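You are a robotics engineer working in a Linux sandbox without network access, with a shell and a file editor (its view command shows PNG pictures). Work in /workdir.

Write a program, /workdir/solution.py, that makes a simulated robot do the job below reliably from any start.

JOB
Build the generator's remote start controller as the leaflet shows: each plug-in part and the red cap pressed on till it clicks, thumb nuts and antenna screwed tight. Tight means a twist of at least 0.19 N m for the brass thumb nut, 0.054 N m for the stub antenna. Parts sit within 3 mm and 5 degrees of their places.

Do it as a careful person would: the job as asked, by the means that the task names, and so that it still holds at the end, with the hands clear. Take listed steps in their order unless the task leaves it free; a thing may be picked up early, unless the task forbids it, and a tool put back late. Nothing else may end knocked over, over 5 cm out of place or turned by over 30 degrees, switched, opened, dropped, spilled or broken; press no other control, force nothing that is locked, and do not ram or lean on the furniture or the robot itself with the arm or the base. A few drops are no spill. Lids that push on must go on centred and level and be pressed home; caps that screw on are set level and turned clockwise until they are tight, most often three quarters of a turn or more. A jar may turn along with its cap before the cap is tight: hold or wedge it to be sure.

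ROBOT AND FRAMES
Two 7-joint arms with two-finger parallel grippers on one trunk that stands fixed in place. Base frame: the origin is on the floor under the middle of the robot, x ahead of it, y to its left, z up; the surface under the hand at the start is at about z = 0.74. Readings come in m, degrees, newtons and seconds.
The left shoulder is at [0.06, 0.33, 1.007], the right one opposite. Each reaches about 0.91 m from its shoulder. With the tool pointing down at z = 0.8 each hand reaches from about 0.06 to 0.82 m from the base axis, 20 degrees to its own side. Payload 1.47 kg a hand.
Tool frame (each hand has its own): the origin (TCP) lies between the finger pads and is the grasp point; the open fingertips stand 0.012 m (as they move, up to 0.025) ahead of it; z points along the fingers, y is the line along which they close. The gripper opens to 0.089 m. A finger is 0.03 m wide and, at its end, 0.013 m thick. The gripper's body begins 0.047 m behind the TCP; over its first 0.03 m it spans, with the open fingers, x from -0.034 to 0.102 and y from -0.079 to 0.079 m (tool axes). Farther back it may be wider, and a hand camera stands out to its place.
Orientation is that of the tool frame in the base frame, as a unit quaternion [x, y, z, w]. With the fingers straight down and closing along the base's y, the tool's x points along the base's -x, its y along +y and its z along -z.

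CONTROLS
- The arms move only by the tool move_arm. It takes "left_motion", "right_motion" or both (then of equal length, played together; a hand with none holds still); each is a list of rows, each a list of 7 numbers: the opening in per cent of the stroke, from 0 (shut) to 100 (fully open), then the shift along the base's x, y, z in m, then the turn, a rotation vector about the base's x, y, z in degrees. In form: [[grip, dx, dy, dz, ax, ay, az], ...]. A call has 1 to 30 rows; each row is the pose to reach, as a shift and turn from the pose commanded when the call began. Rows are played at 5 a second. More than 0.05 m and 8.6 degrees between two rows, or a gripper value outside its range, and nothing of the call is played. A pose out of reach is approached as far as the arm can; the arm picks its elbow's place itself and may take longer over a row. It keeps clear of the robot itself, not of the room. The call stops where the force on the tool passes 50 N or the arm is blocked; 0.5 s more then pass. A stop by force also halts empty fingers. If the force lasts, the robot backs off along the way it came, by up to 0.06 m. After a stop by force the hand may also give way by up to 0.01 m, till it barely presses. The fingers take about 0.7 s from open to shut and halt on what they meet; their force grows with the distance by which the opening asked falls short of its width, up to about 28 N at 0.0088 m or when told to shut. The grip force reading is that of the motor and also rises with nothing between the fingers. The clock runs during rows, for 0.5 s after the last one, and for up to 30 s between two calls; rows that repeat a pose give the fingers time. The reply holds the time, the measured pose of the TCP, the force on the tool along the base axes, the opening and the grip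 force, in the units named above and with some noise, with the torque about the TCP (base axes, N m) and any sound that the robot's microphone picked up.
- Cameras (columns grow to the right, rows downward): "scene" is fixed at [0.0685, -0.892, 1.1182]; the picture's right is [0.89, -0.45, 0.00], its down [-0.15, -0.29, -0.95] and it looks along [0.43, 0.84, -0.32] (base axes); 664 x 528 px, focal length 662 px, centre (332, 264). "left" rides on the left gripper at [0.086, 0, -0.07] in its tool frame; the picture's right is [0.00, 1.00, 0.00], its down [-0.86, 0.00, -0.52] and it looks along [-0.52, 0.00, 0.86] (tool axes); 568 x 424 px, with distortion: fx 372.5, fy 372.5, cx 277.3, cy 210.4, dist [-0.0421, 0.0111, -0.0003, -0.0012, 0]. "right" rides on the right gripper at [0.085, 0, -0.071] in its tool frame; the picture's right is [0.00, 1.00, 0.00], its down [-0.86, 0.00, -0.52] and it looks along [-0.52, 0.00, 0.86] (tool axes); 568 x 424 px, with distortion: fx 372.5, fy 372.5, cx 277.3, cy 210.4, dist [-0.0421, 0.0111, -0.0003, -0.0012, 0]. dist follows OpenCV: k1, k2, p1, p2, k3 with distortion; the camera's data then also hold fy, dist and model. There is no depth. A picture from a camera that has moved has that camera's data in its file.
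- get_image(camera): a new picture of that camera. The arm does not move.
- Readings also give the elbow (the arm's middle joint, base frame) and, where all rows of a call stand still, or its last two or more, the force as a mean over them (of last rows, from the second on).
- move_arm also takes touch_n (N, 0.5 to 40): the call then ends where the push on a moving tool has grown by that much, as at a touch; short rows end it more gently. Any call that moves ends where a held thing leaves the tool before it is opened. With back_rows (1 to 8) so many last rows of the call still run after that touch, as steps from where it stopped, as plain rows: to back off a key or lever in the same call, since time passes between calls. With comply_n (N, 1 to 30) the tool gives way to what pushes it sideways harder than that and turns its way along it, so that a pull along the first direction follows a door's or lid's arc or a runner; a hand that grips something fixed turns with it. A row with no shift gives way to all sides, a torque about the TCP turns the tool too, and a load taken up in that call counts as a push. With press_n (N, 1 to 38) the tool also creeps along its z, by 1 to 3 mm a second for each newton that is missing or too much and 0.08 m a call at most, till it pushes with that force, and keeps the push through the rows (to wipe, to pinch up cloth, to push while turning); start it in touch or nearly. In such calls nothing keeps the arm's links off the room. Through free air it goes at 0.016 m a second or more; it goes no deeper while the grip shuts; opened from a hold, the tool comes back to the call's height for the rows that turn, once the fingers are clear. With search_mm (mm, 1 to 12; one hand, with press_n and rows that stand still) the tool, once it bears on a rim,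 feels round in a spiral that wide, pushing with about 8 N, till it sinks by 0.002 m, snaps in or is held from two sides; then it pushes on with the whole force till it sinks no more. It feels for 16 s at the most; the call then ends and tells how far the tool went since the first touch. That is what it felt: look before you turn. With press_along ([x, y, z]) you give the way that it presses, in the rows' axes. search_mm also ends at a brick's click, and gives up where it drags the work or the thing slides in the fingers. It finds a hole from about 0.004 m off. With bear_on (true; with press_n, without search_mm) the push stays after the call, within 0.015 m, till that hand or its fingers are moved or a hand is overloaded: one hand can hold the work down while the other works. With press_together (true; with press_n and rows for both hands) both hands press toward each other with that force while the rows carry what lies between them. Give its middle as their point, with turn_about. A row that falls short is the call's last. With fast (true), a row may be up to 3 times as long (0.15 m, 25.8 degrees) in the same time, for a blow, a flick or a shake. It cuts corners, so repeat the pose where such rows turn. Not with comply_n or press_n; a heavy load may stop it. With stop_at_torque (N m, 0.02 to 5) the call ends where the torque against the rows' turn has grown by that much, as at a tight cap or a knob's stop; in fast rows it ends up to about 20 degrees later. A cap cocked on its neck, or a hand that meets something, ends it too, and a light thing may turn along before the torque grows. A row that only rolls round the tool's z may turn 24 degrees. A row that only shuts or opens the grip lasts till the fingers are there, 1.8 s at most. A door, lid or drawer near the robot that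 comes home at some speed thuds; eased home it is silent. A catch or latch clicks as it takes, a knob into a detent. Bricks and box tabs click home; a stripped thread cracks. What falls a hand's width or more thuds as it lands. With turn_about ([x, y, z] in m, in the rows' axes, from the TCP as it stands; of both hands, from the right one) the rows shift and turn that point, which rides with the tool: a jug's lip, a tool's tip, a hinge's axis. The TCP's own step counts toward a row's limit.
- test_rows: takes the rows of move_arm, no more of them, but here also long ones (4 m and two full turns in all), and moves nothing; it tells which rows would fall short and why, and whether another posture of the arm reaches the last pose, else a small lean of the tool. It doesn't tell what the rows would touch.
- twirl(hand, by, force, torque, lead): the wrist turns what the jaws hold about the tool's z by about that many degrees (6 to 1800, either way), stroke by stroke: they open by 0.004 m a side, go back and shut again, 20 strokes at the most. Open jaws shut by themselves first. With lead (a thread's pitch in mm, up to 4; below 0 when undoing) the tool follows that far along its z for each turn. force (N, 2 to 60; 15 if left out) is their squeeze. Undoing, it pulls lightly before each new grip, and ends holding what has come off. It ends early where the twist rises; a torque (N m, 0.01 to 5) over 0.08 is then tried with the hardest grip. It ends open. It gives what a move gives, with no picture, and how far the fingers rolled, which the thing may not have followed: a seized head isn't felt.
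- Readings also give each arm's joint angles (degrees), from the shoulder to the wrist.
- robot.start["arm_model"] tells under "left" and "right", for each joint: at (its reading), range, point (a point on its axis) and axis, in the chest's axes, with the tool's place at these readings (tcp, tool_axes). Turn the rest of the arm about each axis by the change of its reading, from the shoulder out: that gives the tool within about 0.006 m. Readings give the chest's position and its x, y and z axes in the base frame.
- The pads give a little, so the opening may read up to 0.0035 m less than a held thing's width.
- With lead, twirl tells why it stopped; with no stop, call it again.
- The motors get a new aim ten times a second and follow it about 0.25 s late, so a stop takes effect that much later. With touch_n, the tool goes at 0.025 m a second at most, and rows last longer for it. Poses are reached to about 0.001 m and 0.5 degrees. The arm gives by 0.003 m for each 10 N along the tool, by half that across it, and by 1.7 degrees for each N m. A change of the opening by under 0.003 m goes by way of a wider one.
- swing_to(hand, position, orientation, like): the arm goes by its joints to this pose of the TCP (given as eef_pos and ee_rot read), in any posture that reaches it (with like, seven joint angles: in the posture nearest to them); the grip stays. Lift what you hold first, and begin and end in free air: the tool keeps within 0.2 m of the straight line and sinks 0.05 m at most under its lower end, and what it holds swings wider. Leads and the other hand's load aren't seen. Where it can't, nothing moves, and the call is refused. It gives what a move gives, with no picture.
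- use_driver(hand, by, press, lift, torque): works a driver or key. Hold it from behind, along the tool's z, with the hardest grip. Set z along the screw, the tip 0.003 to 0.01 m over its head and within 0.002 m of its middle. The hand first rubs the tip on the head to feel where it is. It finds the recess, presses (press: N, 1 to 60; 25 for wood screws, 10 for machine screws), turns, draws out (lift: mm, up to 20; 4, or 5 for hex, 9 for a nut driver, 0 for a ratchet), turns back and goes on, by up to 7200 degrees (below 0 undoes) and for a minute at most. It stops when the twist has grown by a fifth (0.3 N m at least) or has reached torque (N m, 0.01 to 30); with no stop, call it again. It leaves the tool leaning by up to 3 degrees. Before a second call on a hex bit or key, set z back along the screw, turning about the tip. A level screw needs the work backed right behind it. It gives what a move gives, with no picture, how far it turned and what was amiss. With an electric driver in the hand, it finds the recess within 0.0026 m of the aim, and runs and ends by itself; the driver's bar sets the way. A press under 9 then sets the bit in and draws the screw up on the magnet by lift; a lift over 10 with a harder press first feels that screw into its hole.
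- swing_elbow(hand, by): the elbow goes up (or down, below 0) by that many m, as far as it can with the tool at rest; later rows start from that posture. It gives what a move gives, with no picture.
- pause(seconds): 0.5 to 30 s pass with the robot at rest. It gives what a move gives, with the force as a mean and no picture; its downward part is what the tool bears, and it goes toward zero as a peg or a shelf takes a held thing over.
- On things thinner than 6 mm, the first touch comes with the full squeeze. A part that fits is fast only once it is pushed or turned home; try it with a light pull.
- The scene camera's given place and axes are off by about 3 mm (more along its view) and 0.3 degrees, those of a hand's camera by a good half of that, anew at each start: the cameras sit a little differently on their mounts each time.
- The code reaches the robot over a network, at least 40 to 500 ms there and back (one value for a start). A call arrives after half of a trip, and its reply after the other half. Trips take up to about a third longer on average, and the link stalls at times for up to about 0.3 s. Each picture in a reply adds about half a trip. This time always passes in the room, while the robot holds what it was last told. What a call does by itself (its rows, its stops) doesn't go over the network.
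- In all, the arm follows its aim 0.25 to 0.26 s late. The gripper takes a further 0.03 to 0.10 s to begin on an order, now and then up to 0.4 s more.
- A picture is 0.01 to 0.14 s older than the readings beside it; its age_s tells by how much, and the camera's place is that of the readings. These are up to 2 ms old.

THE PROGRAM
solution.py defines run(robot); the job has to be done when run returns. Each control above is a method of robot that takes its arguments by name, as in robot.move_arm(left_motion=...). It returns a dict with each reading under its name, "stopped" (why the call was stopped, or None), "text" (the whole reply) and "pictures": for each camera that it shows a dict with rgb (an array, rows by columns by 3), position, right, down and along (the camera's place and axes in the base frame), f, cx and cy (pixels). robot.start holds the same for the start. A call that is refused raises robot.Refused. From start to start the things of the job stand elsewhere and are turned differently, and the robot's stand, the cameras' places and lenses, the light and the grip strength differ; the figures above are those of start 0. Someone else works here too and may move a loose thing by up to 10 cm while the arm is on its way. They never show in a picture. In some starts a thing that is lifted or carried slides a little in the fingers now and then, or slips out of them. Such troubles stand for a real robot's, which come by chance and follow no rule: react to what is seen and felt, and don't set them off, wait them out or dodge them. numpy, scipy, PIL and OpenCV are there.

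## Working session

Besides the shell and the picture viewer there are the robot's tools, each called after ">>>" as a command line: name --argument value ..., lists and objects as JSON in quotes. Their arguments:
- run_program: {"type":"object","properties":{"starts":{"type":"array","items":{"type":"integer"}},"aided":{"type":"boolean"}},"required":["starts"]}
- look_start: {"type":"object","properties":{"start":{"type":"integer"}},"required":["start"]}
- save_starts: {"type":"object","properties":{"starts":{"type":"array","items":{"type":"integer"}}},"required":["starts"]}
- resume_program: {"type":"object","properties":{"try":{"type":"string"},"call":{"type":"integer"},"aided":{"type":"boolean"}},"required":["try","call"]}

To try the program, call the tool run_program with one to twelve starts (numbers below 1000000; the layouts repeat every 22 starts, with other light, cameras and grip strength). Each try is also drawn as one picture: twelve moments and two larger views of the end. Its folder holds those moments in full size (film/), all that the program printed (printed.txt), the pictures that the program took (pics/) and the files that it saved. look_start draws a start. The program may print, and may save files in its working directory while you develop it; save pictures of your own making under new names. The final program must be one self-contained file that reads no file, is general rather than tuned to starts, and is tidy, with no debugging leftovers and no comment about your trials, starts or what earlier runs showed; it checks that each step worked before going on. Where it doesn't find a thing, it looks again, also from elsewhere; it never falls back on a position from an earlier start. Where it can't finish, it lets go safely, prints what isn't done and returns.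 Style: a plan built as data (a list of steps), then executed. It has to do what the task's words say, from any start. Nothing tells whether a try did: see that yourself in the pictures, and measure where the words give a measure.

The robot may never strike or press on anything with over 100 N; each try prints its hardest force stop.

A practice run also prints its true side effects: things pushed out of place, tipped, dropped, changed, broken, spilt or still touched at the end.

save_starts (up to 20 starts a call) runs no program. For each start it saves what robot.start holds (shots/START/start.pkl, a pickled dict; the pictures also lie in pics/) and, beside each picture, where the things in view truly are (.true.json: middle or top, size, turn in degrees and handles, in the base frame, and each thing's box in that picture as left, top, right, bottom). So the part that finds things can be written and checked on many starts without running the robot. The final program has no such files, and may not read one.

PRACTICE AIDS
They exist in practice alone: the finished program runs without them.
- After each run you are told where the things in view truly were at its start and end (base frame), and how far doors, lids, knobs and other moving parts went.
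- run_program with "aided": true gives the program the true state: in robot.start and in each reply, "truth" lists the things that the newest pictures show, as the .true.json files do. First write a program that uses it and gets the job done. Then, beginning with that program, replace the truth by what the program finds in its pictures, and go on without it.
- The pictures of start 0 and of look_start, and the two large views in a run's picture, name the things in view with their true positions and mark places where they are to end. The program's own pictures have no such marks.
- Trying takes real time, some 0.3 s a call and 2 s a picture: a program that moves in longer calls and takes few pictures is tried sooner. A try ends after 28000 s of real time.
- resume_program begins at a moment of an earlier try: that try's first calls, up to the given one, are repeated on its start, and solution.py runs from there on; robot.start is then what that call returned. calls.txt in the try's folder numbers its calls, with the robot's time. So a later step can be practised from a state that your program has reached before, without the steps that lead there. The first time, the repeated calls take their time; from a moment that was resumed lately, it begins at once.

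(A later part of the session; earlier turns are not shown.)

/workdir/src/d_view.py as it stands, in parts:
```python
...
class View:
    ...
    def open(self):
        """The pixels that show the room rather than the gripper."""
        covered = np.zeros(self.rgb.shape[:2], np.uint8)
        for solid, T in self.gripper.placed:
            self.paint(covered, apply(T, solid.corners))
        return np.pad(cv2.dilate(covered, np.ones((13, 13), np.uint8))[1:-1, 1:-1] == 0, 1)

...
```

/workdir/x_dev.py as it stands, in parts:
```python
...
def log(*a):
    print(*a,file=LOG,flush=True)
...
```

```bash
cd /workdir; cat > lg.sh <<'E'
#!/bin/bash
# lg.sh RUN FROM TO : short log lines
awk -v a=$2 -v b=$3 '$1 ~ /^[0-9]+$/ {n=$1} n>=a && n<=b' runs/$1/log.txt | grep -vE "^[0-9]+ pic" | sed -E "s/'stop_at_torque'/sat/; s/; the commanded pose is now the measured one//; s/'press_along': \[0, 0, -1\], //; s/move_ /mv /; s/'//g; s/, / /g; s/stopped in row ([0-9]+) \((left|right) hand\)/STOP\1/; s/the (left|right) tool went since the first touch/went/; s/it sank and bears again or is held from two sides/sank/; s/-?0\.0 /0 /g" | cut -c1-${4:-215}
E
chmod +x lg.sh; ./lg.sh 019_start7 120 135; echo ...;  ./lg.sh 019_start7 174 183; grep -E "HEIGHT|AIM|HOLD|TAKE" runs/019_start7/log.txt | cut -c1-150 | head -24
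```

```text
120 swing r 255.3  p [579.9 -391.1 852.0] F [0.3 0.4 -0.1] T [0.01 0.05 0.0] g 30.8 0.0
121 mv r 256.1 {n: 1 to: [35 0 0 0 0 0 0.0]} p [579.8 -391.3 852.0] F [0.5 -0.2 -0.1] T [0.03 -0.04 -0.03] g 30.8 0.1
123 swing r 259.0  p [603.1 -373.6 851.9] F [-0.8 -0.3 0.0] T [0.01 0 0.0] g 30.8 0.2
124 mv r 259.8 {n: 1 to: [35 0 0 0 0 0 0.0]} p [602.9 -373.5 851.9] F [-0.5 -0.5 0.1] T [-0.01 -0.02 -0.01] g 30.8 0.1
INSPECT brass thumb nut at [599.24 -395.46 758.23 0 0 5.58] tilt 0 moved 1.6 6 support 0.43 cpu 0.5
TAKE brass thumb nut right tilt 0 0 firm 1.67 slack 0.006 width 0.024 pose [0.15 0 28.48 180.01 0 0.0] goal [545.26 147.2 766.46 0 0 -89.76]
126 mv r 262.4 {n: 1 to: [40 0 0 0 0 0 0.0]} p [602.9 -373.5 851.9] F [0.4 0.4 -0.5] T [0 0.01 0.0] g 35.9 0.0
127 swing r 266.4  p [599.8 -395.7 825.9] F [0.6 0.1 -0.6] T [-0.04 0.01 0.0] g 35.9 0.0
129 mv r 267.5 {n: 2 to: [40 0.3 0.5 -25.2 -0.1 -0.2 -0.0]} p [599.5 -395.0 799.2] F [0.7 0.7 0.4] T [-0.05 0.05 -0.01] g 35.9 0.0
130 mv r 268.3 {n: 1 to: [40 -0.2 -0.6 1.5 0.3 0.2 -0.1]} p [598.4 -395.8 800.7] F [-1.1 0.1 0.5] T [0.04 0.02 -0.02] g 35.9 0.0
131 mv r 269.1 {n: 1 to: [40 0.9 0.2 0 -0.3 0.2 0.0]} p [598.7 -395.9 800.9] F [0.9 0.1 -0.4] T [-0.01 0.05 0.0] g 35.9 0.1
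132 mv r 270.4 {touch_n: 5 n: 3 to: [40 0.6 0.3 -14.2 -0.1 -0.2 0.0]} p [600.3 -395.6 787.2] F [0.3 0.5 0.2] T [-0.04 0.02 -0.01] g 35.9 0.1
133 mv r 271.5 {n: 1 to: [0 0 0 0 0 0 0.0]} p [599.8 -395.3 786.8] F [-0.4 0 0.3] T [-0.06 -0.07 -0.01] g 24.8 28.0
134 mv r 272.7 {n: 3 to: [0 0 0 45.0 0 0 0.0]} p [599.0 -395.0 833.3] F [-0.5 -0.5 0.5] T [-0.02 -0.01 0.01] g 24.8 27.8
135 swing r 275.0  p [545.2 148.0 884.8] F [1.2 0.9 -1.5] T [-0.01 -0.01 0.0] g 24.8 28.0
...
174 mv r 436.6 {sat: 0.1 n: 28 to: [33 0 0 0 0 0 0.0]} p [544.1 146.9 796.1] F [0.2 0.2 -0.9] T [0.04 -0.05 0.01] g 29.0 0.0
175 mv r 437.4 {n: 1 to: [33 0.5 0.4 -1.5 0.3 0.2 -0.1]} p [545.3 147.0 793.8] F [0.4 -0.2 -0.4] T [-0.01 0.06 0.02] g 29.0 0.0
176 mv r 445.8 {sat: 0.1 n: 28 to: [33 0 0 0 0 0 0.0]} p [545.7 147.7 793.7] F [0.3 0.7 0.0] T [0 -0.02 0.0] g 29.0 0.1
177 mv r 446.6 {n: 1 to: [33 -1.1 -0.4 0.9 -0.1 -0.1 0.3]} p [543.8 147.4 794.6] F [0.8 0.8 -0.3] T [0.01 0.02 -0.01] g 29.0 0.0
178 mv r 448.2 {sat: 0.1 n: 28 to: [33 0 0 0 0 0 0.0]} p [544.7 146.9 794.7] F [-0.1 -0.3 -0.6] T [-0.01 0 0.01] g 29.0 0 STOP5: the torque grew by the amount asked
179 mv r 449.0 {n: 1 to: [33 0 0 0 0 0 0.0]} p [544.6 147.1 794.6] F [1.2 1.0 -0.3] T [0.01 0.04 -0.01] g 29.0 0.1
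180 mv r 450.4 {n: 4 to: [33 0 0.2 0 -0.2 0.3 28.6]} p [545.4 147.5 793.9] F [0.1 0.2 -0.2] T [0.03 -0.02 -0.02] g 29.0 0.2
181 twirl r 462.2 {by: 30 force: 15 torque: 0.27} p [545.1 147.6 794.3] F [0 -0.3 -0.7] T [0 0 0.01] g 38.0 0.1 fingers rolled: 2.0 strokes: 2 stopped: the twist at the wrist rose to the torque asked for
182 mv r 463.2 {n: 1 to: [33 0 0 0 0 0 0.0]} p [545.1 147.6 794.3] F [0.2 0 -0.7] T [-0.02 0.01 0.0] g 29.7 0.0
183 mv r 464.5 {n: 3 to: [33 0 0 45.0 0 0 0.0]} p [545.2 147.4 838.8] F [0.2 0.4 0.3] T [-0.05 -0.01 0.0] g 29.7 0.1
SAVED s16 call 183
=== STEP 17 brass thumb nut cpu 36
TAKE cube relay right tilt 0 0 firm 1.65 slack 0.0045000000000000005 width 0.022 pose [0.0, -2.7, 25.22, 127.29, 127.29, 0.0] goal [520.87, -325.37, 7
TAKE cube relay left tilt 0 0 firm 1.7 slack 0.006 width 0.022 pose [0.0, 0.29, 26.78, 127.29, -127.29, -0.0] goal [520.0, 500.0, 748.0, 0.0, 0.0, 0.0
TAKE brass thumb nut right tilt 4 0 firm 1.66 slack 0.006 width 0.024 pose [0.38, 0.0, 29.53, 180.01, 0.0, 0.0] goal [599.09, -395.12, 757.95, 0.0, 0.
TAKE clear cover left tilt 20 20 firm 1.56 slack 0.006 width 0.068 pose [-0.0, -6.47, 95.1, -116.41, 116.41, 20.53] goal [545.62, -0.21, 757.96, -0.0,
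HOLD change [-0.5 -0.3  0.1 -0.1 -0.2  0.1] support 0.46
AIM host change [ 0.3 -0.6 -0.  -0.   0.   0. ] goal [545.9, -0.8, 755.96, -0.0, -0.0, -89.76]
HEIGHT 17.4 off [ 0.3 -0.9]
HEIGHT -1.8 off [0.9 2.3]
TAKE brass thumb nut left tilt 10 10 firm 1.65 slack 0.006 width 0.024 pose [4.47, 0.0, 29.46, -0.0, -170.01, -0.0] goal [640.0, 540.0, 740.0, -0.0, -
TAKE brass thumb nut right tilt 0 0 firm 1.67 slack 0.006 width 0.024 pose [0.15, 0.0, 28.48, 180.01, 0.0, 0.0] goal [545.26, 147.2, 766.46, -0.0, -0.
HOLD change [-0.5 -0.1  0.  -0.  -0.1 -0. ] support 0.2
AIM host change [-0.6  0.5 -0.  -0.   0.   0. ] goal [544.65, 147.68, 759.46, -0.0, -0.0, -89.75]
HEIGHT 14.7 off [-0.6 -0.1]
HEIGHT 6.5 off [ 0.7 -0.6]
TAKE brass thumb nut right tilt 0 0 firm 1.57 slack 0.006 width 0.024 pose [0.02, 0.01, -13.7, -0.0, 0.01, -160.78] goal [599.09, -395.12, 771.55, -30
TAKE brass thumb nut left tilt 0 0 firm 1.67 slack 0.006 width 0.024 pose [0.15, 0.0, 28.75, 0.0, 180.01, 0.0] goal [545.97, -148.32, 766.46, -0.0, -0
HOLD change [-0.3 -0.5  0.2 -0.   2.3  0. ] support 0.51
AIM host change [-0.5 -0.3  0.  -0.   0.  -0.1] goal [545.36, -148.59, 759.46, -0.0, -0.0, -89.81]
HEIGHT 16.6 off [ 0.5 -0.5]
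HEIGHT 7.7 off [-0.9  1.6]
TAKE red mushroom cap left tilt 3 10 firm 1.6 slack 0.006 width 0.038 pose [3.32, 0.0, 28.64, 179.33, 0.0, 15.69] goal [501.08, 75.01, 830.96, -0.0, 0
HOLD change [-0.2 -0.2 -0.   0.2 -0.5  0.1] support 0.13
AIM host change [-0.3  0.7 -0.  -0.   0.  -0.1] goal [500.93, 75.82, 830.96, -0.0, 0.0, 75.1]
TAKE stub antenna left tilt 0 0 firm 1.69 slack 0.006 width 0.01 pose [-0.0, 0.0, 56.36, 0.0, 180.01, 0.0] goal [596.2, -79.01, 828.76, -0.0, 0.0, 120
```

View /workdir/runs/019_start20/film.png

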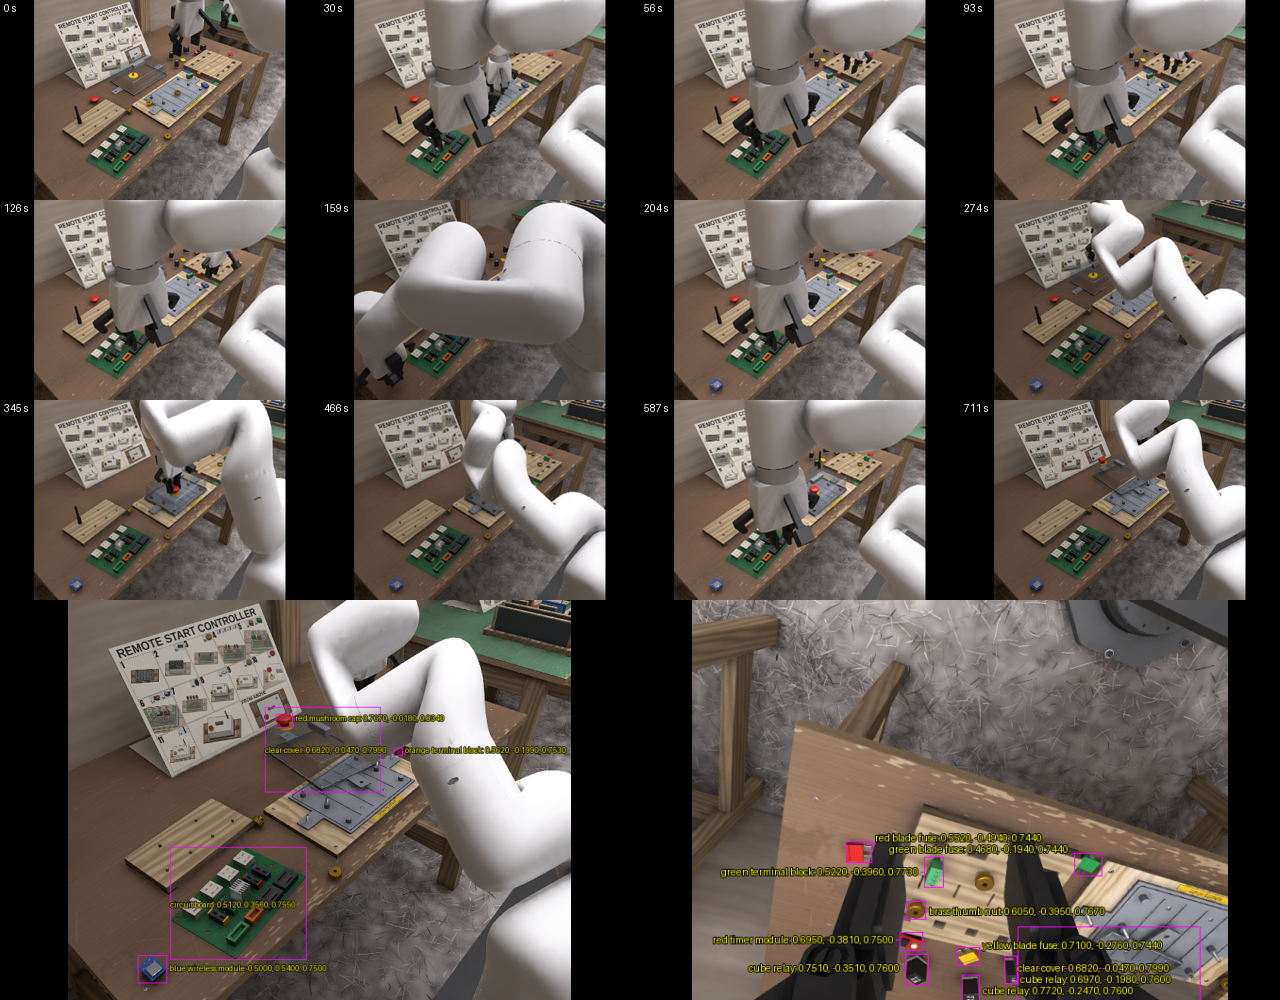

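```bash
cd /workdir; for s in 4 5; do awk '/=== STEP 3/{exit} 1' runs/019_start$s/log.txt | grep -E "circuit|HEIGHT|AIM|HOLD" | cut -c1-200; done; grep -E "clear cover|HEIGHT|AIM|HOLD|since" runs/019_start20/log.txt | cut -c1-60,180-330 | head -14; for s in 4 5; do awk '/=== STEP 4/{skip=1} /=== STEP 5/{skip=0} !skip' runs/019_start$s/log.txt | grep -E "===|HOLD|AIM|RELEASE" | cut -c1-130 | tail -n +5 | paste -sd' ' | sed 's/=== /\n/g; s/RELEASE [a-z ]*/R/g; s/ host change//g; s/ change//g; s/  */ /g'; done; ls runs/019_start4/*aim*
```

```text
=== STEP 0 circuit board cpu 2
INSPECT circuit board at [474.15, 324.85, 738.42, 0.0, -0.0, -90.13] tilt 0.0 moved 0.0 0 support 0.7 cpu 1.2
TAKE circuit board left tilt 0 0 firm 1.42 slack 0.006 width 0.026000000000000002 pose [-0.0, 0.0, 42.55, 0.0, 180.01, 0.0] goal [494.31, 0.14, 768.03, -0.0, 0.0, -90.15]
HOLD change [ 0.6 -0.1  0.3  0.2 -0.3  0.2] support 0.66
AIM host change [ 0.  -1.1 -0.  -0.  -0.   0.1] goal [494.36, -0.95, 766.03, -0.0, 0.0, -90.02]
HEIGHT 16.2 off [-0.6  0.1]
HEIGHT -0.1 off [0.2 1.9]
RELEASE circuit board [494.55, 0.95, 765.95, -0.05, 0.14, -90.38]
INSPECT circuit board at [494.45, 0.9, 766.03, -0.0, 0.0, -90.28] tilt 0.0 moved 1.9 0 support 0.69 cpu 0.6
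=== STEP 0 circuit board cpu 2
INSPECT circuit board at [443.04, 458.55, 740.44, -0.0, -0.0, -92.23] tilt 0.0 moved 0.2 0 support 0.8 cpu 1.1
TAKE circuit board left tilt 0 0 firm 1.42 slack 0.006 width 0.026000000000000002 pose [-0.0, 0.0, 42.55, 0.0, 180.01, 0.0] goal [495.61, 100.1, 770.39, 0.0, -0.0, -89.98]
HOLD change [-0.4 -0.1 -0.5 -0.1 -0.1 -0. ] support 0.58
AIM host change [ 0.2 -2.   0.  -0.   0.   0.1] goal [495.79, 98.06, 768.39, 0.0, -0.0, -89.91]
HEIGHT 16.8 off [-0.1 -0.4]
HEIGHT 0.4 off [-0.3  3.1]
RELEASE circuit board [495.5, 101.19, 768.79, 1.11, 0.87, -89.81]
INSPECT circuit board at [496.34, 100.81, 768.39, 0.0, -0.0, -90.03] tilt 0.0 moved 2.8 0 support 0.79 cpu 0.5
=== STEP 15 clear cover cpu 2
INSPECT clear cover at [772.2, 4.12, 739.58, 0.0, -0.0, -90.
TAKE clear cover left tilt 20 20 firm 1.56 slack 0.006 width
HOLD change [ 0.2  0.2 -0.1 -0.  -0.1 -0.1] support 0.5
AIM host change [ 0.7  0.3  0.  -0.  -0.  -0. ] goal [545.98
HEIGHT 0.5 off [ 0.5 -1. ]
HEIGHT 0.5 off [ 0.5 -1. ]
RELEASE clear cover [546.43, -0.25, 757.68, 0.19, 0.0, -90.1
INSPECT clear cover at [546.45, -0.44, 757.21, 0.0, -0.0, -9
HOLD change [-0.   0.2  0.5  0.5 -0.1  0. ] support 0.53
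AIM host change [ 0.   0.1  0.   0.   0.  -0.1] goal [501.68
164 move_ l 345.3 {'press_n': 30, 'press_along': [0, 0, -1],.07, 0.03] g 37.8 26.5 the left tool went since the first touch: [0.0009, 0.0, -0.0046] heard: snap stopped in row 2 (left hand): it sank and bears aga
HOLD change [ 0.1  0.2 -0.   0.4 -0.6  0. ] support 0.32
AIM host change [ 0.2  0.9 -0.  -0.  -0.   0.1] goal [596.6,
R[494.55, 0.95, 765.95, -0.05, 0.14, -90.38] 
STEP 3 yellow blade fuse cpu 12 HOLD [-0.1 0.4 -0.1 -0.5 1.6 0.2] support 0.23 AIM [-0.5 0.6 0. 0. 0. -0. ] goal [494.26, 59.53, 782.24, -0.0, 0.0, -90.28] R[495.42, 61.28, 785.15, 4.24, 4.66, -89.6] 
STEP 5 red blade fuse cpu 126 R[504.46, 541.55, 751.02, -22.09, -87.45, 43.28] HOLD [-0.1 -0.3 -0.2 0.7 0.1 -0.2] support 0.35 AIM [ 0.8 -0.1 0. -0. 0. 0.2] goal [494.7, -31.57, 782.24, -0.0, 0.0, -90.08] R[495.44, -31.69, 783.8, 5.0, 4.64, -89.32] 
STEP 6 blue blade fuse cpu 131 HOLD [-0.6 0.4 -0.1 0.1 -0. -0.1] support 0.38 AIM [-0.4 0.2 0. -0. -0. 0.4] goal [494.67, -56.34, 782.24, -0.0, 0.0, -89.7] R[493.53, -52.85, 776.72, 7.8, 7.18, -88.39] 
STEP 7 green terminal block cpu 132 HOLD [ 1. 0. 0.1 0.2 2.6 -0. ] support 0.27 AIM [-1.1 -0.9 0. -0. 0. -0.3] goal [445.27, 66.83, 782.24, -0.0, 0.0, -90.03] R[446.33, 66.1, 783.52, 1.36, -1.03, -89.87] 
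STEP 8 orange terminal block cpu 135 HOLD [-0.2 0. 0.5 0.6 0.8 -0.5] support 0.45 AIM [ 0.4 -0.7 0. 0. 0. -0. ] goal [445.71, 24.11, 782.24, -0.0, 0.0, -90.07] R[446.04, 23.69, 783.09, -0.16, -0.24, -90.0] 
STEP 9 blue wireless module cpu 136 
STEP 10 red timer module cpu 139 HOLD [ 0. 0.1 0.1 0.3 -1. 0.3] support 0.27 AIM [ 0.6 -0.2 -0. -0. 0. 0. ] goal [446.27, -66.16, 782.24, -0.0, 0.0, -90.03] R[447.34, -66.66, 783.49, -1.12, -0.57, -89.95] 
STEP 11 cube relay cpu 140 HOLD [-0.2 -0. 0.1 0.2 -0.2 0.3] support 0.23 AIM [ 0.6 0.8 0. -0. -0. 0.1] goal [540.81, 66.66, 782.24, -0.0, 0.0, -89.94] R[541.15, 66.79, 784.57, 0.11, -0.57, -90.22]
AIM [ 0.2 -2. 0. -0. 0. 0.1] goal [495.79, 98.06, 768.39, 0.0, -0.0, -89.91] R[495.5, 101.19, 768.79, 1.11, 0.87, -89.81] 
STEP 3 yellow blade fuse cpu 20 HOLD [-0.3 -0.3 -0.1 -0.1 0.3 0.1] support 0.36 AIM [-0.2 1.3 -0. -0. 0. 0. ] goal [496.14, 160.11, 784.59, -0.0, -0.0, 90.01] R[495.82, 156.64, 774.83, -7.76, 7.09, 89.04] 
STEP 5 red blade fuse cpu 137 HOLD [-0.2 -0.5 0. 0.2 1.4 -0.1] support 0.34 AIM [-0.4 -1. -0. -0. -0. -0.4] goal [495.52, 68.14, 784.59, 0.0, -0.0, -90.37] R[496.87, 68.92, 782.46, 3.36, 3.25, -90.19] 
STEP 6 blue blade fuse cpu 140 R[475.04, 580.61, 749.9, -110.83, 33.42, -118.0] HOLD [-0.2 0.1 -0.1 0.2 -0.4 -0.2] support 0.25 AIM [ 0.7 -1.4 -0. 0. -0. 0.4] goal [496.5, 41.78, 784.59, 0.0, -0.0, -89.95] R[496.39, 44.54, 776.64, 7.11, 6.47, -88.9] 
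STEP 9 blue wireless module cpu 147 HOLD [ 0.2 -0.1 -0.2 0.2 1.2 -0.5] support 0.3 AIM [-0. 0.4 0. -0. 0. 0. ] goal [448.44, 79.08, 784.59, 0.0, -0.0, -89.95] R[448.51, 79.07, 783.37, 1.68, -1.49, -89.63] 
STEP 10 red timer module cpu 150 HOLD [-0.5 0. 0.1 -0.3 -1.8 0. ] support 0.26 AIM [-0.4 -0.2 0. -0. -0. -0. ] goal [448.04, 33.92, 784.59, 0.0, -0.0, -90.0] R[447.38, 35.44, 784.26, 0.31, 0.73, -90.01] 
STEP 7 green terminal block cpu 151 R[520.19, -418.34, 749.21, -0.09, -0.2, -179.79] HOLD [-0.5 -0.1 0. 0.1 -1.2 -0.1] support 0.25 AIM [-0.8 0.2 0. 0. 0. -0.3] goal [447.5, 166.37, 784.59, 0.0, -0.0, -90.26] R[447.55, 166.88, 784.21, -0.02, -0.6, -90.41] 
STEP 8 orange terminal block cpu 156 HOLD [-0.5 0.1 0.1 0.2 -0. -0.2] support 0.42 AIM [ 0.8 -0.1 0. -0. -0. -0. ] goal [448.14, 124.33, 784.59, 0.0, -0.0, -90.29] R[447.77, 123.79, 784.23, -0.25, -0.13, -90.46]
runs/019_start4/o_038_aim.jpg
runs/019_start4/o_073_aim.jpg
runs/019_start4/o_839_aim.jpg
runs/019_start4/o_867_aim.jpg
runs/019_start4/o_893_aim.jpg
runs/019_start4/o_920_aim.jpg
runs/019_start4/o_965_aim.jpg
runs/019_start4/o_992_aim.jpg
```

```bash
cd /workdir; ./lg.sh 019_start5 845 848; ./lg.sh 019_start5 870 875; ./lg.sh 019_start5 947 957 | grep -v "to: \[.. 0 0 0 0 0 0"; ./lg.sh 019_start5 1060 1068| grep -v "to: \[.. 0 0 0 0 0 0"; grep -B3 RECOVER runs/019_start20/log.txt | head -8 | cut -c1-220; grep -E "TAKE blue|INSPECT blue" runs/019_start20/log.txt | cut -c1-200; ls runs/019_start5/ | grep insp | tail -22 | paste -sd' '; ls runs/019_start20/ | grep insp | head -12 | paste -sd' '
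```

```text
845 mv r 1291.3 {n: 2 to: [46 0.2 1.1 -24.0 0 0 -0.1]} p [672.2 -249.0 780.9] F [-0.4 0.1 0.7] T [-0.01 -0.02 0.02] g 41.0 0.2
846 mv r 1292.1 {n: 1 to: [46 -0.4 -1.0 -0.9 0 0.1 -0.2]} p [671.6 -250.3 779.8] F [0.5 -0.4 -0.1] T [-0.01 0.02 0.02] g 41.0 0.2
847 mv r 1293.6 {touch_n: 5 n: 3 to: [46 0.2 0.3 -12.5 0 0 0.3]} p [672.5 -249.2 771.3] F [-0.5 0.7 -0.3] T [-0.06 -0.01 -0.03] g 41.0 0 STOP3: TOUCH; 
RECOVER the fingers met something on their way down to the red blade fuse
848 mv r 1294.7 {n: 3 to: [46 0 0 45.0 0 0 0.0]} p [671.6 -249.5 815.4] F [-0.1 -0.4 0.3] T [-0.01 -0.01 0.02] g 41.0 0.1
870 mv r 1324.2 {n: 1 to: [46 -0.8 -1.0 0.2 0.1 -0.3 0.0]} p [670.2 -250.2 781.0] F [-0.1 0 -0.3] T [0 0.01 0.01] g 41.0 0.1
871 mv r 1325.4 {touch_n: 5 n: 3 to: [46 0.1 0 -11.2 0.3 0 -0.1]} p [670.6 -249.7 770.3] F [-0.7 0.2 -0.6] T [0 0.03 0.0] g 41.0 0.0
872 mv r 1326.4 {n: 1 to: [0 0 0 0 0 0 0.0]} p [670.8 -249.7 771.5] F [-0.4 0.9 2.5] T [-0.09 -0.01 -0.01] g 29.5 27.8
873 mv r 1327.5 {n: 3 to: [0 0 0 45.0 0 0 0.0]} p [670.4 -250.2 815.3] F [0 -0.9 -0.4] T [0.01 0.01 0.0] g 29.5 28.7
874 mv r 1328.5 {n: 1 to: [0 0 0 30 0 0 0.0]} p [670.1 -249.3 846.7] F [1.0 -0.6 0.6] T [-0.01 -0.01 -0.04] g 29.5 28.5
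875 swing_to REFUSED it found no way there; nothing moved
INSPECT blue wireless module at [376.28 -165.3 747.75 -0.01 0.01 -137.15] tilt 0 moved 0.5 0 support 0.63 cpu 0.8
TAKE blue wireless module left tilt 0 0 firm 0.98 slack 0.0045000000000000005 width 0.036000000000000004 pose [0 -18.36 26.29 127.29 127.29 0.0] goal [448.46 78.73 784.59 0 0 -89.95]
950 swing r 1449.3  p [299.8 -450.1 1040.5] F [0 -0.7 0.1] T [0 -0.01 -0.02] g 33.5 0.1
951 swing l 1452.9  p [364.7 -151.6 814.6] F [0.4 -0.6 0.2] T [0.03 0.03 0.02] g 44.8 0.0
953 mv l 1454.1 {n: 2 to: [51 -2.4 0.4 -24.9 -0.1 0 -0.1]} p [361.3 -151.0 788.6] F [0.2 1.1 -0.3] T [0.01 -0.04 0.0] g 44.8 0.1
954 mv l 1455.7 {n: 1 to: [51 2.5 -0.8 0.6 0.1 -0.3 0.4]} p [364.1 -152.5 790.0] F [0.3 -0.3 1.0] T [-0.02 0 0.0] g 44.8 0.1
955 mv l 1456.4 {n: 1 to: [51 -0.3 0.7 -0.8 0.4 0.2 -0.1]} p [362.9 -151.7 788.4] F [0.6 0.6 0.4] T [0.02 0 -0.03] g 44.8 0.1
956 mv l 1457.7 {touch_n: 5 n: 3 to: [51 0.9 -0.1 -14.4 -0.2 -0.2 -0.1]} p [364.9 -152.0 780.4] F [-0.8 0.5 0.8] T [0.04 -0.03 0.06] g 44.8 0.3 STOP3: TOUCH; 
RECOVER the fingers met something on their way down to the blue wireless module
957 mv l 1458.9 {n: 3 to: [51 0 0 45.0 0 0 0.0]} p [364.8 -150.5 825.5] F [-0.6 0.5 -0.6] T [-0.02 0 0.01] g 44.8 0.0
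INSPECT orange terminal block at [643.02 -187.82 750.07 11.33 8.38 86.22] tilt 12.8 moved 2.3 16 support 0.3 cpu 0.6
TAKE orange terminal block right tilt 13 0 firm 1.67 slack 0.003 width 0.015 pose [-0.12 0 29.07 0 180.01 0.0] goal [447.31 124.37 784.59 0 0 -90.26]
1062 swing r 1631.2  p [653.6 -189.6 823.0] F [0.3 0.8 0.1] T [-0.01 0.03 0.02] g 21.3 0.1
1064 mv r 1632.3 {n: 2 to: [24 0.3 0.3 -25.2 0.1 -0.1 0.0]} p [654.3 -190 797.4] F [-0.4 0.2 -0.5] T [0.01 0.01 -0.02] g 21.3 0.1
1065 mv r 1633.1 {n: 1 to: [24 -0.6 0.7 0.5 0 -0.1 -0.1]} p [653.1 -189.7 798.7] F [-0.4 0.5 0.2] T [-0.04 0.01 0.01] g 21.3 0.0
1066 mv r 1634.0 {n: 1 to: [24 0.6 0.4 -0.8 0 0.1 -0.1]} p [654.4 -189.1 797.6] F [-0.6 -0.2 0.3] T [0.03 -0.02 0.04] g 21.3 0.0
1067 mv r 1635.5 {touch_n: 5 n: 4 to: [24 -5.1 0 -19.2 0 0.1 -0.1]} p [651.7 -189.2 787.5] F [-0.4 0.7 0.5] T [-0.03 0.05 0.04] g 21.6 0.2 STOP4: TOUCH; 
RECOVER the fingers met something on their way down to the orange terminal block
1068 mv r 1636.7 {n: 3 to: [24 0 0 45.0 0 0 0.0]} p [651.4 -189.3 831.3] F [0.3 0.4 0.1] T [-0.03 0.01 0.02] g 21.1 0.0
32 move_ l 73.4 {'n': 2, 'to': [36, -1.1, -1.8, -24.7, 0.2, 0.1, -0.0]} p [486.2, -132.4, 800.7] F [0.6, -0.3, 0.0] T [0.0, 0.03, 0.0] g 31.8 0.0
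33 move_ l 74.3 {'n': 1, 'to': [36, 0.9, 1.7, -0.1, -0.0, -0.2, -0.0]} p [487.3, -130.2, 800.9] F [-0.1, 0.0, 0.1] T [0.0, 0.02, 0.01] g 31.8 0.0
34 move_ l 75.9 {'touch_n': 5, 'n': 4, 'to': [36, -0.2, -0.5, -16.6, -0.0, -0.2, -0.0]} p [487.3, -130.4, 788.7] F [-0.2, 0.9, 0.4] T [0.03, 0.02, 0.0] g 31.8 0.0 stopped in row 4 (left hand): TOUCH; 
RECOVER the fingers met something on their way down to the blue wireless module
--
47 move_ l 110.5 {'n': 1, 'to': [36, -0.4, -0.1, 0.9, -0.1, 0.0, -0.1]} p [486.7, -130.9, 801.0] F [0.4, 0.0, -0.2] T [-0.01, -0.02, -0.01] g 31.8 0.0
48 move_ l 111.4 {'n': 1, 'to': [36, 0.6, 0.4, -0.4, 0.3, -0.3, -0.1]} p [488.0, -130.0, 800.8] F [0.1, 0.3, 0.3] T [0.01, 0.01, -0.03] g 31.8 0.0
49 move_ l 113.2 {'touch_n': 5, 'n': 4, 'to': [36, -0.7, -0.5, -16.5, -0.1, 0.0, 0.5]} p [486.9, -130.4, 789.3] F [-0.1, -0.3, 0.5] T [0.01, -0.02, 0.03] g 31.8 0.0 stopped in row 4 (left hand): TOUCH; 
INSPECT blue wireless module at [483.7, -129.17, 758.54, -0.01, -0.01, 156.0] tilt 0.0 moved 0.4 0 support 0.51 cpu 1.3
TAKE blue wireless module left tilt 0 0 firm 1.64 slack 0.003 width 0.026000000000000002 pose [-3.7, 0.0, 25.8, 0.0, 180.01, 0.0] goal [500.0, 540.0, 747.2, 0.0, 0.0, 60.0]
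INSPECT blue wireless module at [483.92, -128.99, 758.55, 0.01, -0.0, 156.11] tilt 0.0 moved 0.3 0 support 0.45 cpu 1.2
TAKE blue wireless module left tilt 0 0 firm 1.64 slack 0.003 width 0.026000000000000002 pose [-3.7, 0.0, 25.8, 180.01, -0.0, 0.0] goal [500.0, 540.0, 747.2, 0.0, 0.0, 0.0]
INSPECT blue wireless module at [483.37, -129.19, 758.37, -0.01, -0.02, 157.49] tilt 0.0 moved 0.6 1 support 0.6 cpu 1.1
TAKE blue wireless module left tilt 0 0 firm 1.64 slack 0.003 width 0.026000000000000002 pose [-3.7, 0.0, 25.97, 180.01, -0.0, 0.0] goal [500.0, 540.0, 747.2, 0.0, 0.0, 0.0]
o_780_insp0.jpg o_780_insp1.jpg o_799_insp0.jpg o_799_insp1.jpg o_819_insp0.jpg o_819_insp1.jpg o_841_insp0.jpg o_841_insp1.jpg o_854_insp0.jpg o_854_insp1.jpg o_866_insp0.jpg o_866_insp1.jpg o_897_insp0.jpg o_897_insp1.jpg o_920_insp0.jpg o_920_insp1.jpg o_948_insp0.jpg o_948_insp1.jpg o_964_insp0.jpg o_964_insp1.jpg o_988_insp0.jpg o_988_insp1.jpg
o_007_insp0.jpg o_007_insp1.jpg o_027_insp0.jpg o_027_insp1.jpg o_042_insp0.jpg o_042_insp1.jpg o_057_insp0.jpg o_057_insp1.jpg o_077_insp0.jpg o_077_insp1.jpg o_099_insp0.jpg o_099_insp1.jpg
```

```bash
cd /workdir; cat mont.py; cat > crop.py <<'E'
import sys,cv2,numpy as np
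# crop.py half cols files... : centre crops of overlays
h=int(sys.argv[1]); cols=int(sys.argv[2]); ims=[]
for f in sys.argv[3:]:
    im=cv2.imread(f); H,W=im.shape[:2]; c=im[max(0,H//2-h):H//2+h,max(0,W//2-h):W//2+h].copy()
    cv2.putText(c,f.split('/')[-1][2:-4],(3,14),0,0.45,(0,255,255)); ims.append(c)
while len(ims)%cols: ims.append(0*ims[0])
cv2.imwrite('v/a.jpg',np.vstack([np.hstack(ims[i:i+cols]) for i in range(0,len(ims),cols)]))
E
python3 crop.py 190 4 runs/019_start5/o_948_insp*.jpg runs/019_start5/o_1060_insp*.jpg runs/019_start20/o_027_insp*.jpg runs/019_start5/o_841_insp*.jpg
```

```text
import cv2, numpy as np, sys
def mont(files,out,cols=2,scale=1.6,rot=False,label=True):
    ims=[]
    for f in files:
        im=cv2.imread(f) if isinstance(f,str) else f
        if rot: im=im[::-1,::-1].copy()
        im=cv2.resize(im,None,fx=scale,fy=scale,interpolation=cv2.INTER_CUBIC if scale>1 else cv2.INTER_AREA)
        if label and isinstance(f,str): cv2.putText(im,f.split('/')[-1],(5,15),0,0.5,(0,255,255),1)
        ims.append(im)
    h=max(i.shape[0] for i in ims); w=max(i.shape[1] for i in ims)
    ims=[np.pad(i,((0,h-i.shape[0]),(0,w-i.shape[1]),(0,0))) for i in ims]
    while len(ims)%cols: ims.append(np.zeros_like(ims[0]))
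    cv2.imwrite(out,np.vstack([np.hstack(ims[i:i+cols]) for i in range(0,len(ims),cols)]))
if __name__=='__main__':
    mont(sys.argv[5:],sys.argv[1],int(sys.argv[2]),float(sys.argv[3]),int(sys.argv[4]))
```

View /workdir/v/a.jpg

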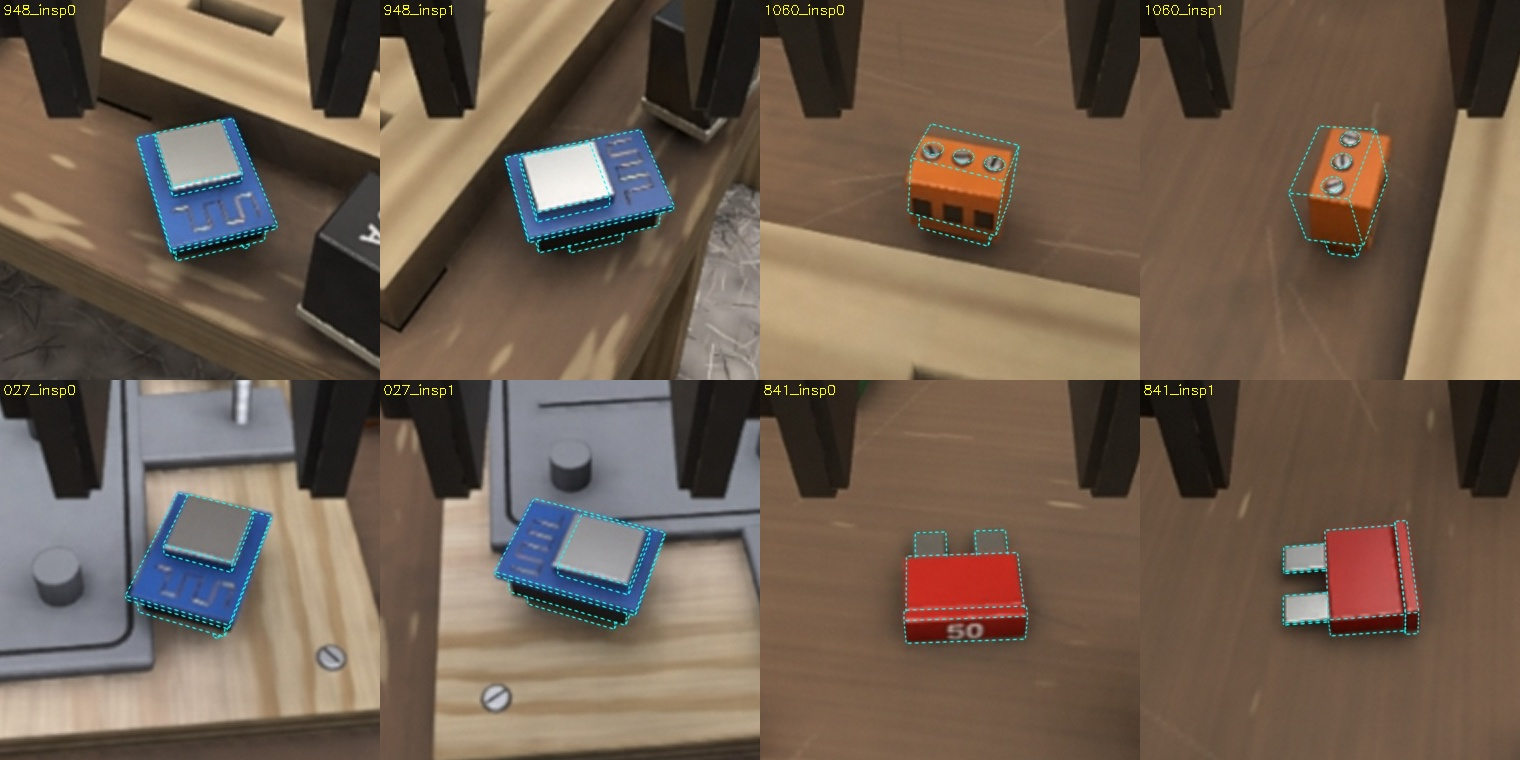

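```bash
cd /workdir; cat > insp.py <<'E'
# list the inspect views of a run: (name, call numbers of the two pictures)
import re,glob
def inspections(run):
    out=[]; pics=[]
    for l in open(f'/workdir/runs/{run}/log.txt'):
        m=re.match(r'(\d+) pic (\w)',l)
        if m: pics.append(int(m[1]))
        m=re.match(r'INSPECT (.*) at (\[.*?\])',l)
        if m: out.append((m[1],eval(m[2]),pics[-2:]))
    return out
E
ls runs/019_start5/pics | head -5; python3 - <<'E'
from insp import *
import cv2,numpy as np,glob
ims=[]
for run in ['019_start4','019_start5','019_start20']:
    for n,T,p in inspections(run):
        if 'terminal' in n: print(run,n,T,p)
E
sed -n 1,6p runs/019_start5/calls.txt; ls runs/019_start5/pics/*.png | wc -l; grep -c " pic " runs/019_start5/log.txt; cat t6.py ba.py | head -90
```

```text
000_left.json
000_left.png
000_right.json
000_right.png
000_scene.json
019_start4 green terminal block [386.07, -191.07, 747.26, -0.01, -0.0, -177.17] [878, 881]
019_start4 orange terminal block [416.95, -137.31, 759.02, 0.26, -0.42, 39.28] [904, 907]
019_start5 green terminal block [775.15, -185.88, 747.9, 89.98, -2.59, -2.59] [1010, 1013]
019_start5 green terminal block [521.15, -417.98, 747.93, -0.02, -0.01, -175.88] [1033, 1036]
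019_start5 orange terminal block [643.02, -187.82, 750.07, 11.33, 8.38, 86.22] [1057, 1060]
019_start5 orange terminal block [643.67, -187.76, 747.77, -0.0, 0.0, -90.18] [1071, 1074]
019_start20 green terminal block [578.8, -142.57, 760.33, 1.67, 0.73, -112.65] [96, 99]
1 8.1 s swing_to
2 14.8 s swing_to
3 15.6 s move_arm
4 15.7 s get_image
5 21.4 s swing_to
6 22.1 s move_arm
173
170
exec(open('ba.py').read().replace("if k[5]=='z0' and k[3]==0 and m.kind.large: sig[j]=1e-7","if k[5]=='z0' and k[3]==0 and m.kind.large or k[5]=='z1' and (m.kind is BASE and k[4] in (12,18,28) or m.kind is BOARD and k[4] in (16.2,30) and k[0] in ('cream','metal','black')): sig[j]=1e-7"))
C=pickle.load(open('cal.pkl','rb')); F=pickle.load(open('fix2.pkl','rb'))
M={k:Model(k) for k in (BASE,BOARD,COVER,TRAY)}
obs=[]; CAMS={}
for st in F:
    V,cams,th=survey(st); CAMS[st]=cams
    for h in cams: cams[h].fix=F[st][h]
    things=[Thing(BYNAME[n],T) for n,T in C[st]['things']]
    for t in things:
        if t.kind in M:
            T=t.T.copy(); T[2,3]=0.74
            vs=[]
            for h in V:
                c=sorted(V[h],key=lambda v:-v.shows(apply(T,t.shape.edges.points[::10])).mean()/np.linalg.norm(v.eye-t.centre))
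                vs+=[v for v in c[:4 if t.kind is BASE else 3] if np.linalg.norm(v.eye-t.centre)<0.42]
            obs.append(dict(model=M[t.kind],T=T,views=vs,sigma=[0.01,0.01,1e-6,1e-6,1e-6,0.1]))
adjust(obs,list(M.values()),(-5,-4,-4,-3,-3,-3,3,3,3,2,2,2,2))
for m in M.values(): m.show()
print(np.mean([showfix(c) for st in CAMS for c in CAMS[st].values()],0),np.std([showfix(c) for st in CAMS for c in CAMS[st].values()],0))
pickle.dump({st:{h:c.fix for h,c in CAMS[st].items()} for st in CAMS},open('fix3.pkl','wb'))
def level(V,T,xr,yr,zs):
    xs,ys=np.meshgrid(np.arange(*xr,0.7),np.arange(*yr,0.7)); sc=[]
    for z in zs:
        P=apply(T,np.stack([xs,ys,0*xs+z],-1).reshape(-1,3)*MM); ims=[]
        for v in V:
            if np.linalg.norm(v.eye-P.mean(0))>0.45 or not v.shows(apply(T,np.array([[x,y,zs[0]] for x in xr for y in yr])*MM),None,15).all(): continue
            im=sample(v.rgb,v.project(P).reshape(*xs.shape,2)).astype(np.float32).mean(2); im=cv2.GaussianBlur(im,None,1)-cv2.GaussianBlur(im,None,5); ims.append(im/im.std())
        if len(ims)<3: return None
        sc.append(np.mean(ims,0).std())
    return round(float(zs[np.argmax(sc)]),1),len(ims),round(float(max(sc)),2)
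for st in list(CAMS)[:9]:
    V,cams,th=survey(st)
    for h in cams: cams[h].fix=CAMS[st][h].fix
    V=V['left']+V['right']; D={n:T.copy() for n,T in C[st]['things']}
    for T in D.values(): T[2,3]=0.74
    zs=np.arange(-4,4,0.25)
    print(st,'table',level(V,D['base'],(-60,60),(-130,-112),zs),'ply',level(V,D['base'],(125,168),(25,90),zs+12),'plate',level(V,D['base'],(-70,70),(-65,65),zs+17),'tray',level(V,D['tray'],(-90,90),(20,58),zs+18),'peg',level(V,D['peg board'],(-90,90),(-20,20),zs+18))
# bundle adjustment of the models' sizes (development only)
exec(open('dev.py').read())
_s=open('src/b_shape.py').read().replace("lighter, outline]","lighter, outline, self.solids.index(solid)]").replace("outline_only=rows[:, 15] > 0","outline_only=rows[:, 15] > 0, solid=rows[:, 16].astype(int)")
_ns=dict(globals()); exec(_s,_ns); Shape=_ns['Shape']
exec(open('src/d_view.py').read().replace("SimpleNamespace(points=apply(place, local),","SimpleNamespace(seen=seen, points=apply(place, local),").split('def sample')[1].join(['def sample','']))
class Model:
    def __init__(s,kind):
        s.kind=kind; s.shape=Shape(kind.shape.solids,kind.shape.pitch/MM); s.keys={}; s.map=[]
        for so in s.shape.solids:
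            lo,hi=so.corners.min(0)/MM,so.corners.max(0)/MM; c=(lo+hi)/2; d=hi-lo
            mat='col' if so.material in('yellow','green','red','blue') and kind is BOARD and d[1]<3 else so.material
            g=(mat,*d.round(1)[:2].tolist(),round(lo[2],1),round(hi[2],1)); rnd=len(so.corners)>8
            k=lambda *a:s.keys.setdefault(g+a,len(s.keys))
            sg=lambda v:0 if abs(v)<0.01 else np.sign(v)
            s.map.append([(k('x',round(abs(c[0]),1)),sg(c[0])),(k('y',round(abs(c[1]),1)),sg(c[1])),(k('w'),1),(k('w' if rnd else 'd'),1),(k('z0' if d[2]>0.1 else 'z1'),1),(k('z1'),1)])
        s.total=np.zeros(len(s.keys)); s.info=0*s.total
    def disp(s,P,idx):
        D=np.zeros((len(P),3,len(s.keys)))
        for i in np.unique(idx):
            m=idx==i; so=s.shape.solids[i]; lo,hi=so.corners.min(0),so.corners.max(0); u=(P[m]-lo)/(hi-lo); M=s.map[i]
            for (j,sg),ax,val in zip(M,(0,1,0,1,2,2),(1,1,u[:,0]-0.5,u[:,1]-0.5,1-u[:,2],u[:,2])): D[m,ax,j]+=sg*val
        return D
    def update(s,step):
        new=[]
        for i,so in enumerate(s.shape.solids):
            c=(so.corners+s.disp(so.corners,np.full(len(so.corners),i))@step)/MM; n=len(c)//2
            if so.flat:
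                ax=np.argmin(np.ptp(so.corners,axis=0)); c[:,ax]=c[:,ax].mean()+(so.corners[:,ax]-so.corners[:,ax].mean())/MM
            new.append(_ns['Solid'](c[:n],c[n:],so.material,n>4))
        s.shape=Shape(new,s.shape.pitch/MM); s.total+=step
    def show(s):
        print('==',s.kind.name); G={}
        for k,j in s.keys.items():
            g,a=k[:5],k[5:]; v0={'w':g[1],'d':g[2],'z0':g[3],'z1':g[4]}.get(a[0],a[-1])
            if s.info[j]>30: G.setdefault(g,[]).append(f'{a[0]} {v0}>{v0+s.total[j]/MM:.2f}')
        for g,v in G.items(): print('  ',g[0],', '.join(v))
def adjust(obs,models,reaches,prior=1.0,fixcam=False):
    """obs: dicts with model,T,views,others,sigma (6)"""
    cams=list(dict.fromkeys(v.camera for o in obs for v in o['views']))
    off={}; n=0
    for m in models: off[m]=n; n+=len(m.keys)
    for c in cams: off[c]=n; n+=6
    for o in obs: o['o']=n; n+=6; o.setdefault('T0',o['T'])
    for it,reach in enumerate(reaches):
        H=np.zeros((n,n)); g=np.zeros(n); sup=np.zeros(2)
        for o in obs:
            m=o['model']; T=o['T']
            for v in o['views']:
                a=edge_matches(m.shape,T,v,abs(reach),o.get('others'))
                if not a: continue
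                D=m.disp(m.shape.edges.points[a.seen],m.shape.edges.solid[a.seen])
                pc=pose_columns(a,v,T[:3,3])
                J=np.hstack([np.einsum('ni,nik->nk',pc[:,:3]@T[:3,:3],D),-a.pull,-np.cross(a.local,a.pull),pc])
```

```bash
cd /workdir; ls runs/019_start5/pics | sed -n 7,12p; cat > t9.py <<'E'
from insp import *
import cv2,numpy as np,glob,sys
def picfiles(run):
    calls=[int(l.split()[0]) for l in open(f'/workdir/runs/{run}/log.txt') if re.match(r'\d+ pic ',l)]
    fs=[f for f in sorted(glob.glob(f'/workdir/runs/{run}/pics/*.png'),key=lambda f:int(f.split('/')[-1].split('_')[0])) if '/000_' not in f]
    return dict(zip(calls,fs))
if __name__=='__main__':
    ims=[]
    for run in sys.argv[2:]:
        F=picfiles(run)
        for n,T,p in inspections(run):
            if re.search(sys.argv[1],n):
                for k in p:
                    im=cv2.imread(F[k])[210-48:210+48,277-48:277+48][::-1,::-1]
                    ims.append(cv2.resize(im,None,fx=3.2,fy=3.2,interpolation=cv2.INTER_CUBIC))
    ims=ims[:20]
    while len(ims)%5: ims.append(0*ims[0])
    cv2.imwrite('v/a.jpg',np.vstack([np.hstack(ims[i:i+5]) for i in range(0,len(ims),5)]))
E
python3 t9.py terminal 019_start4 019_start5 019_start20; tail -n +52 ba.py
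```

```text
006_left.json
006_left.png
010_left.json
010_left.png
016_right.json
016_right.png
                pc=pose_columns(a,v,T[:3,3])
                J=np.hstack([np.einsum('ni,nik->nk',pc[:,:3]@T[:3,:3],D),-a.pull,-np.cross(a.local,a.pull),pc])
                sl=np.r_[off[m]+np.arange(len(m.keys)),off[v.camera]+np.arange(6),o['o']+np.arange(6)]
                H[np.ix_(sl,sl)]+=J.T@(J*a.weight[:,None]); g[sl]+=J.T@(a.weight*a.miss)
                sup+=np.sum(a.length*a.strength*np.exp(-0.5*(a.miss/0.8)**2)),a.length.sum()
        def pri(i,sig,want):
            sl=i+np.arange(len(sig)); H[sl,sl]+=1/np.asarray(sig)**2; g[sl]+=want/np.asarray(sig)**2
        for m in models:
            m.info=np.diag(H)[off[m]:off[m]+len(m.keys)]*MM**2
            sig=np.full(len(m.keys),prior*MM*0.3 if reach>0 else 1e-7)
            for k,j in m.keys.items():
                if k[5]=='z0' and k[3]==0 and m.kind.large: sig[j]=1e-7
            pri(off[m],sig,-m.total)
        for c in cams: pri(off[c],[1e-7]*6 if fixcam else [0.001]*3+[0.002]*3,0 if fixcam else step_between(c.fix,np.eye(4)))
        for o in obs: pri(o['o'],o['sigma'],step_between(o['T'],o['T0']))
        st=np.linalg.solve(H,g)
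        for m in models: m.update(st[off[m]:off[m]+len(m.keys)]*(1.5 if reach>0 and it<len(reaches)-2 else 1))
        for c in cams: c.fix=c.fix@nudge(np.eye(4),st[off[c]:off[c]+6])
        for o in obs: o['T']=nudge(o['T'],st[o['o']:o['o']+6])
        print(reach,round(sup[0]/sup[1],3),end='; ',flush=True)
    print()
```

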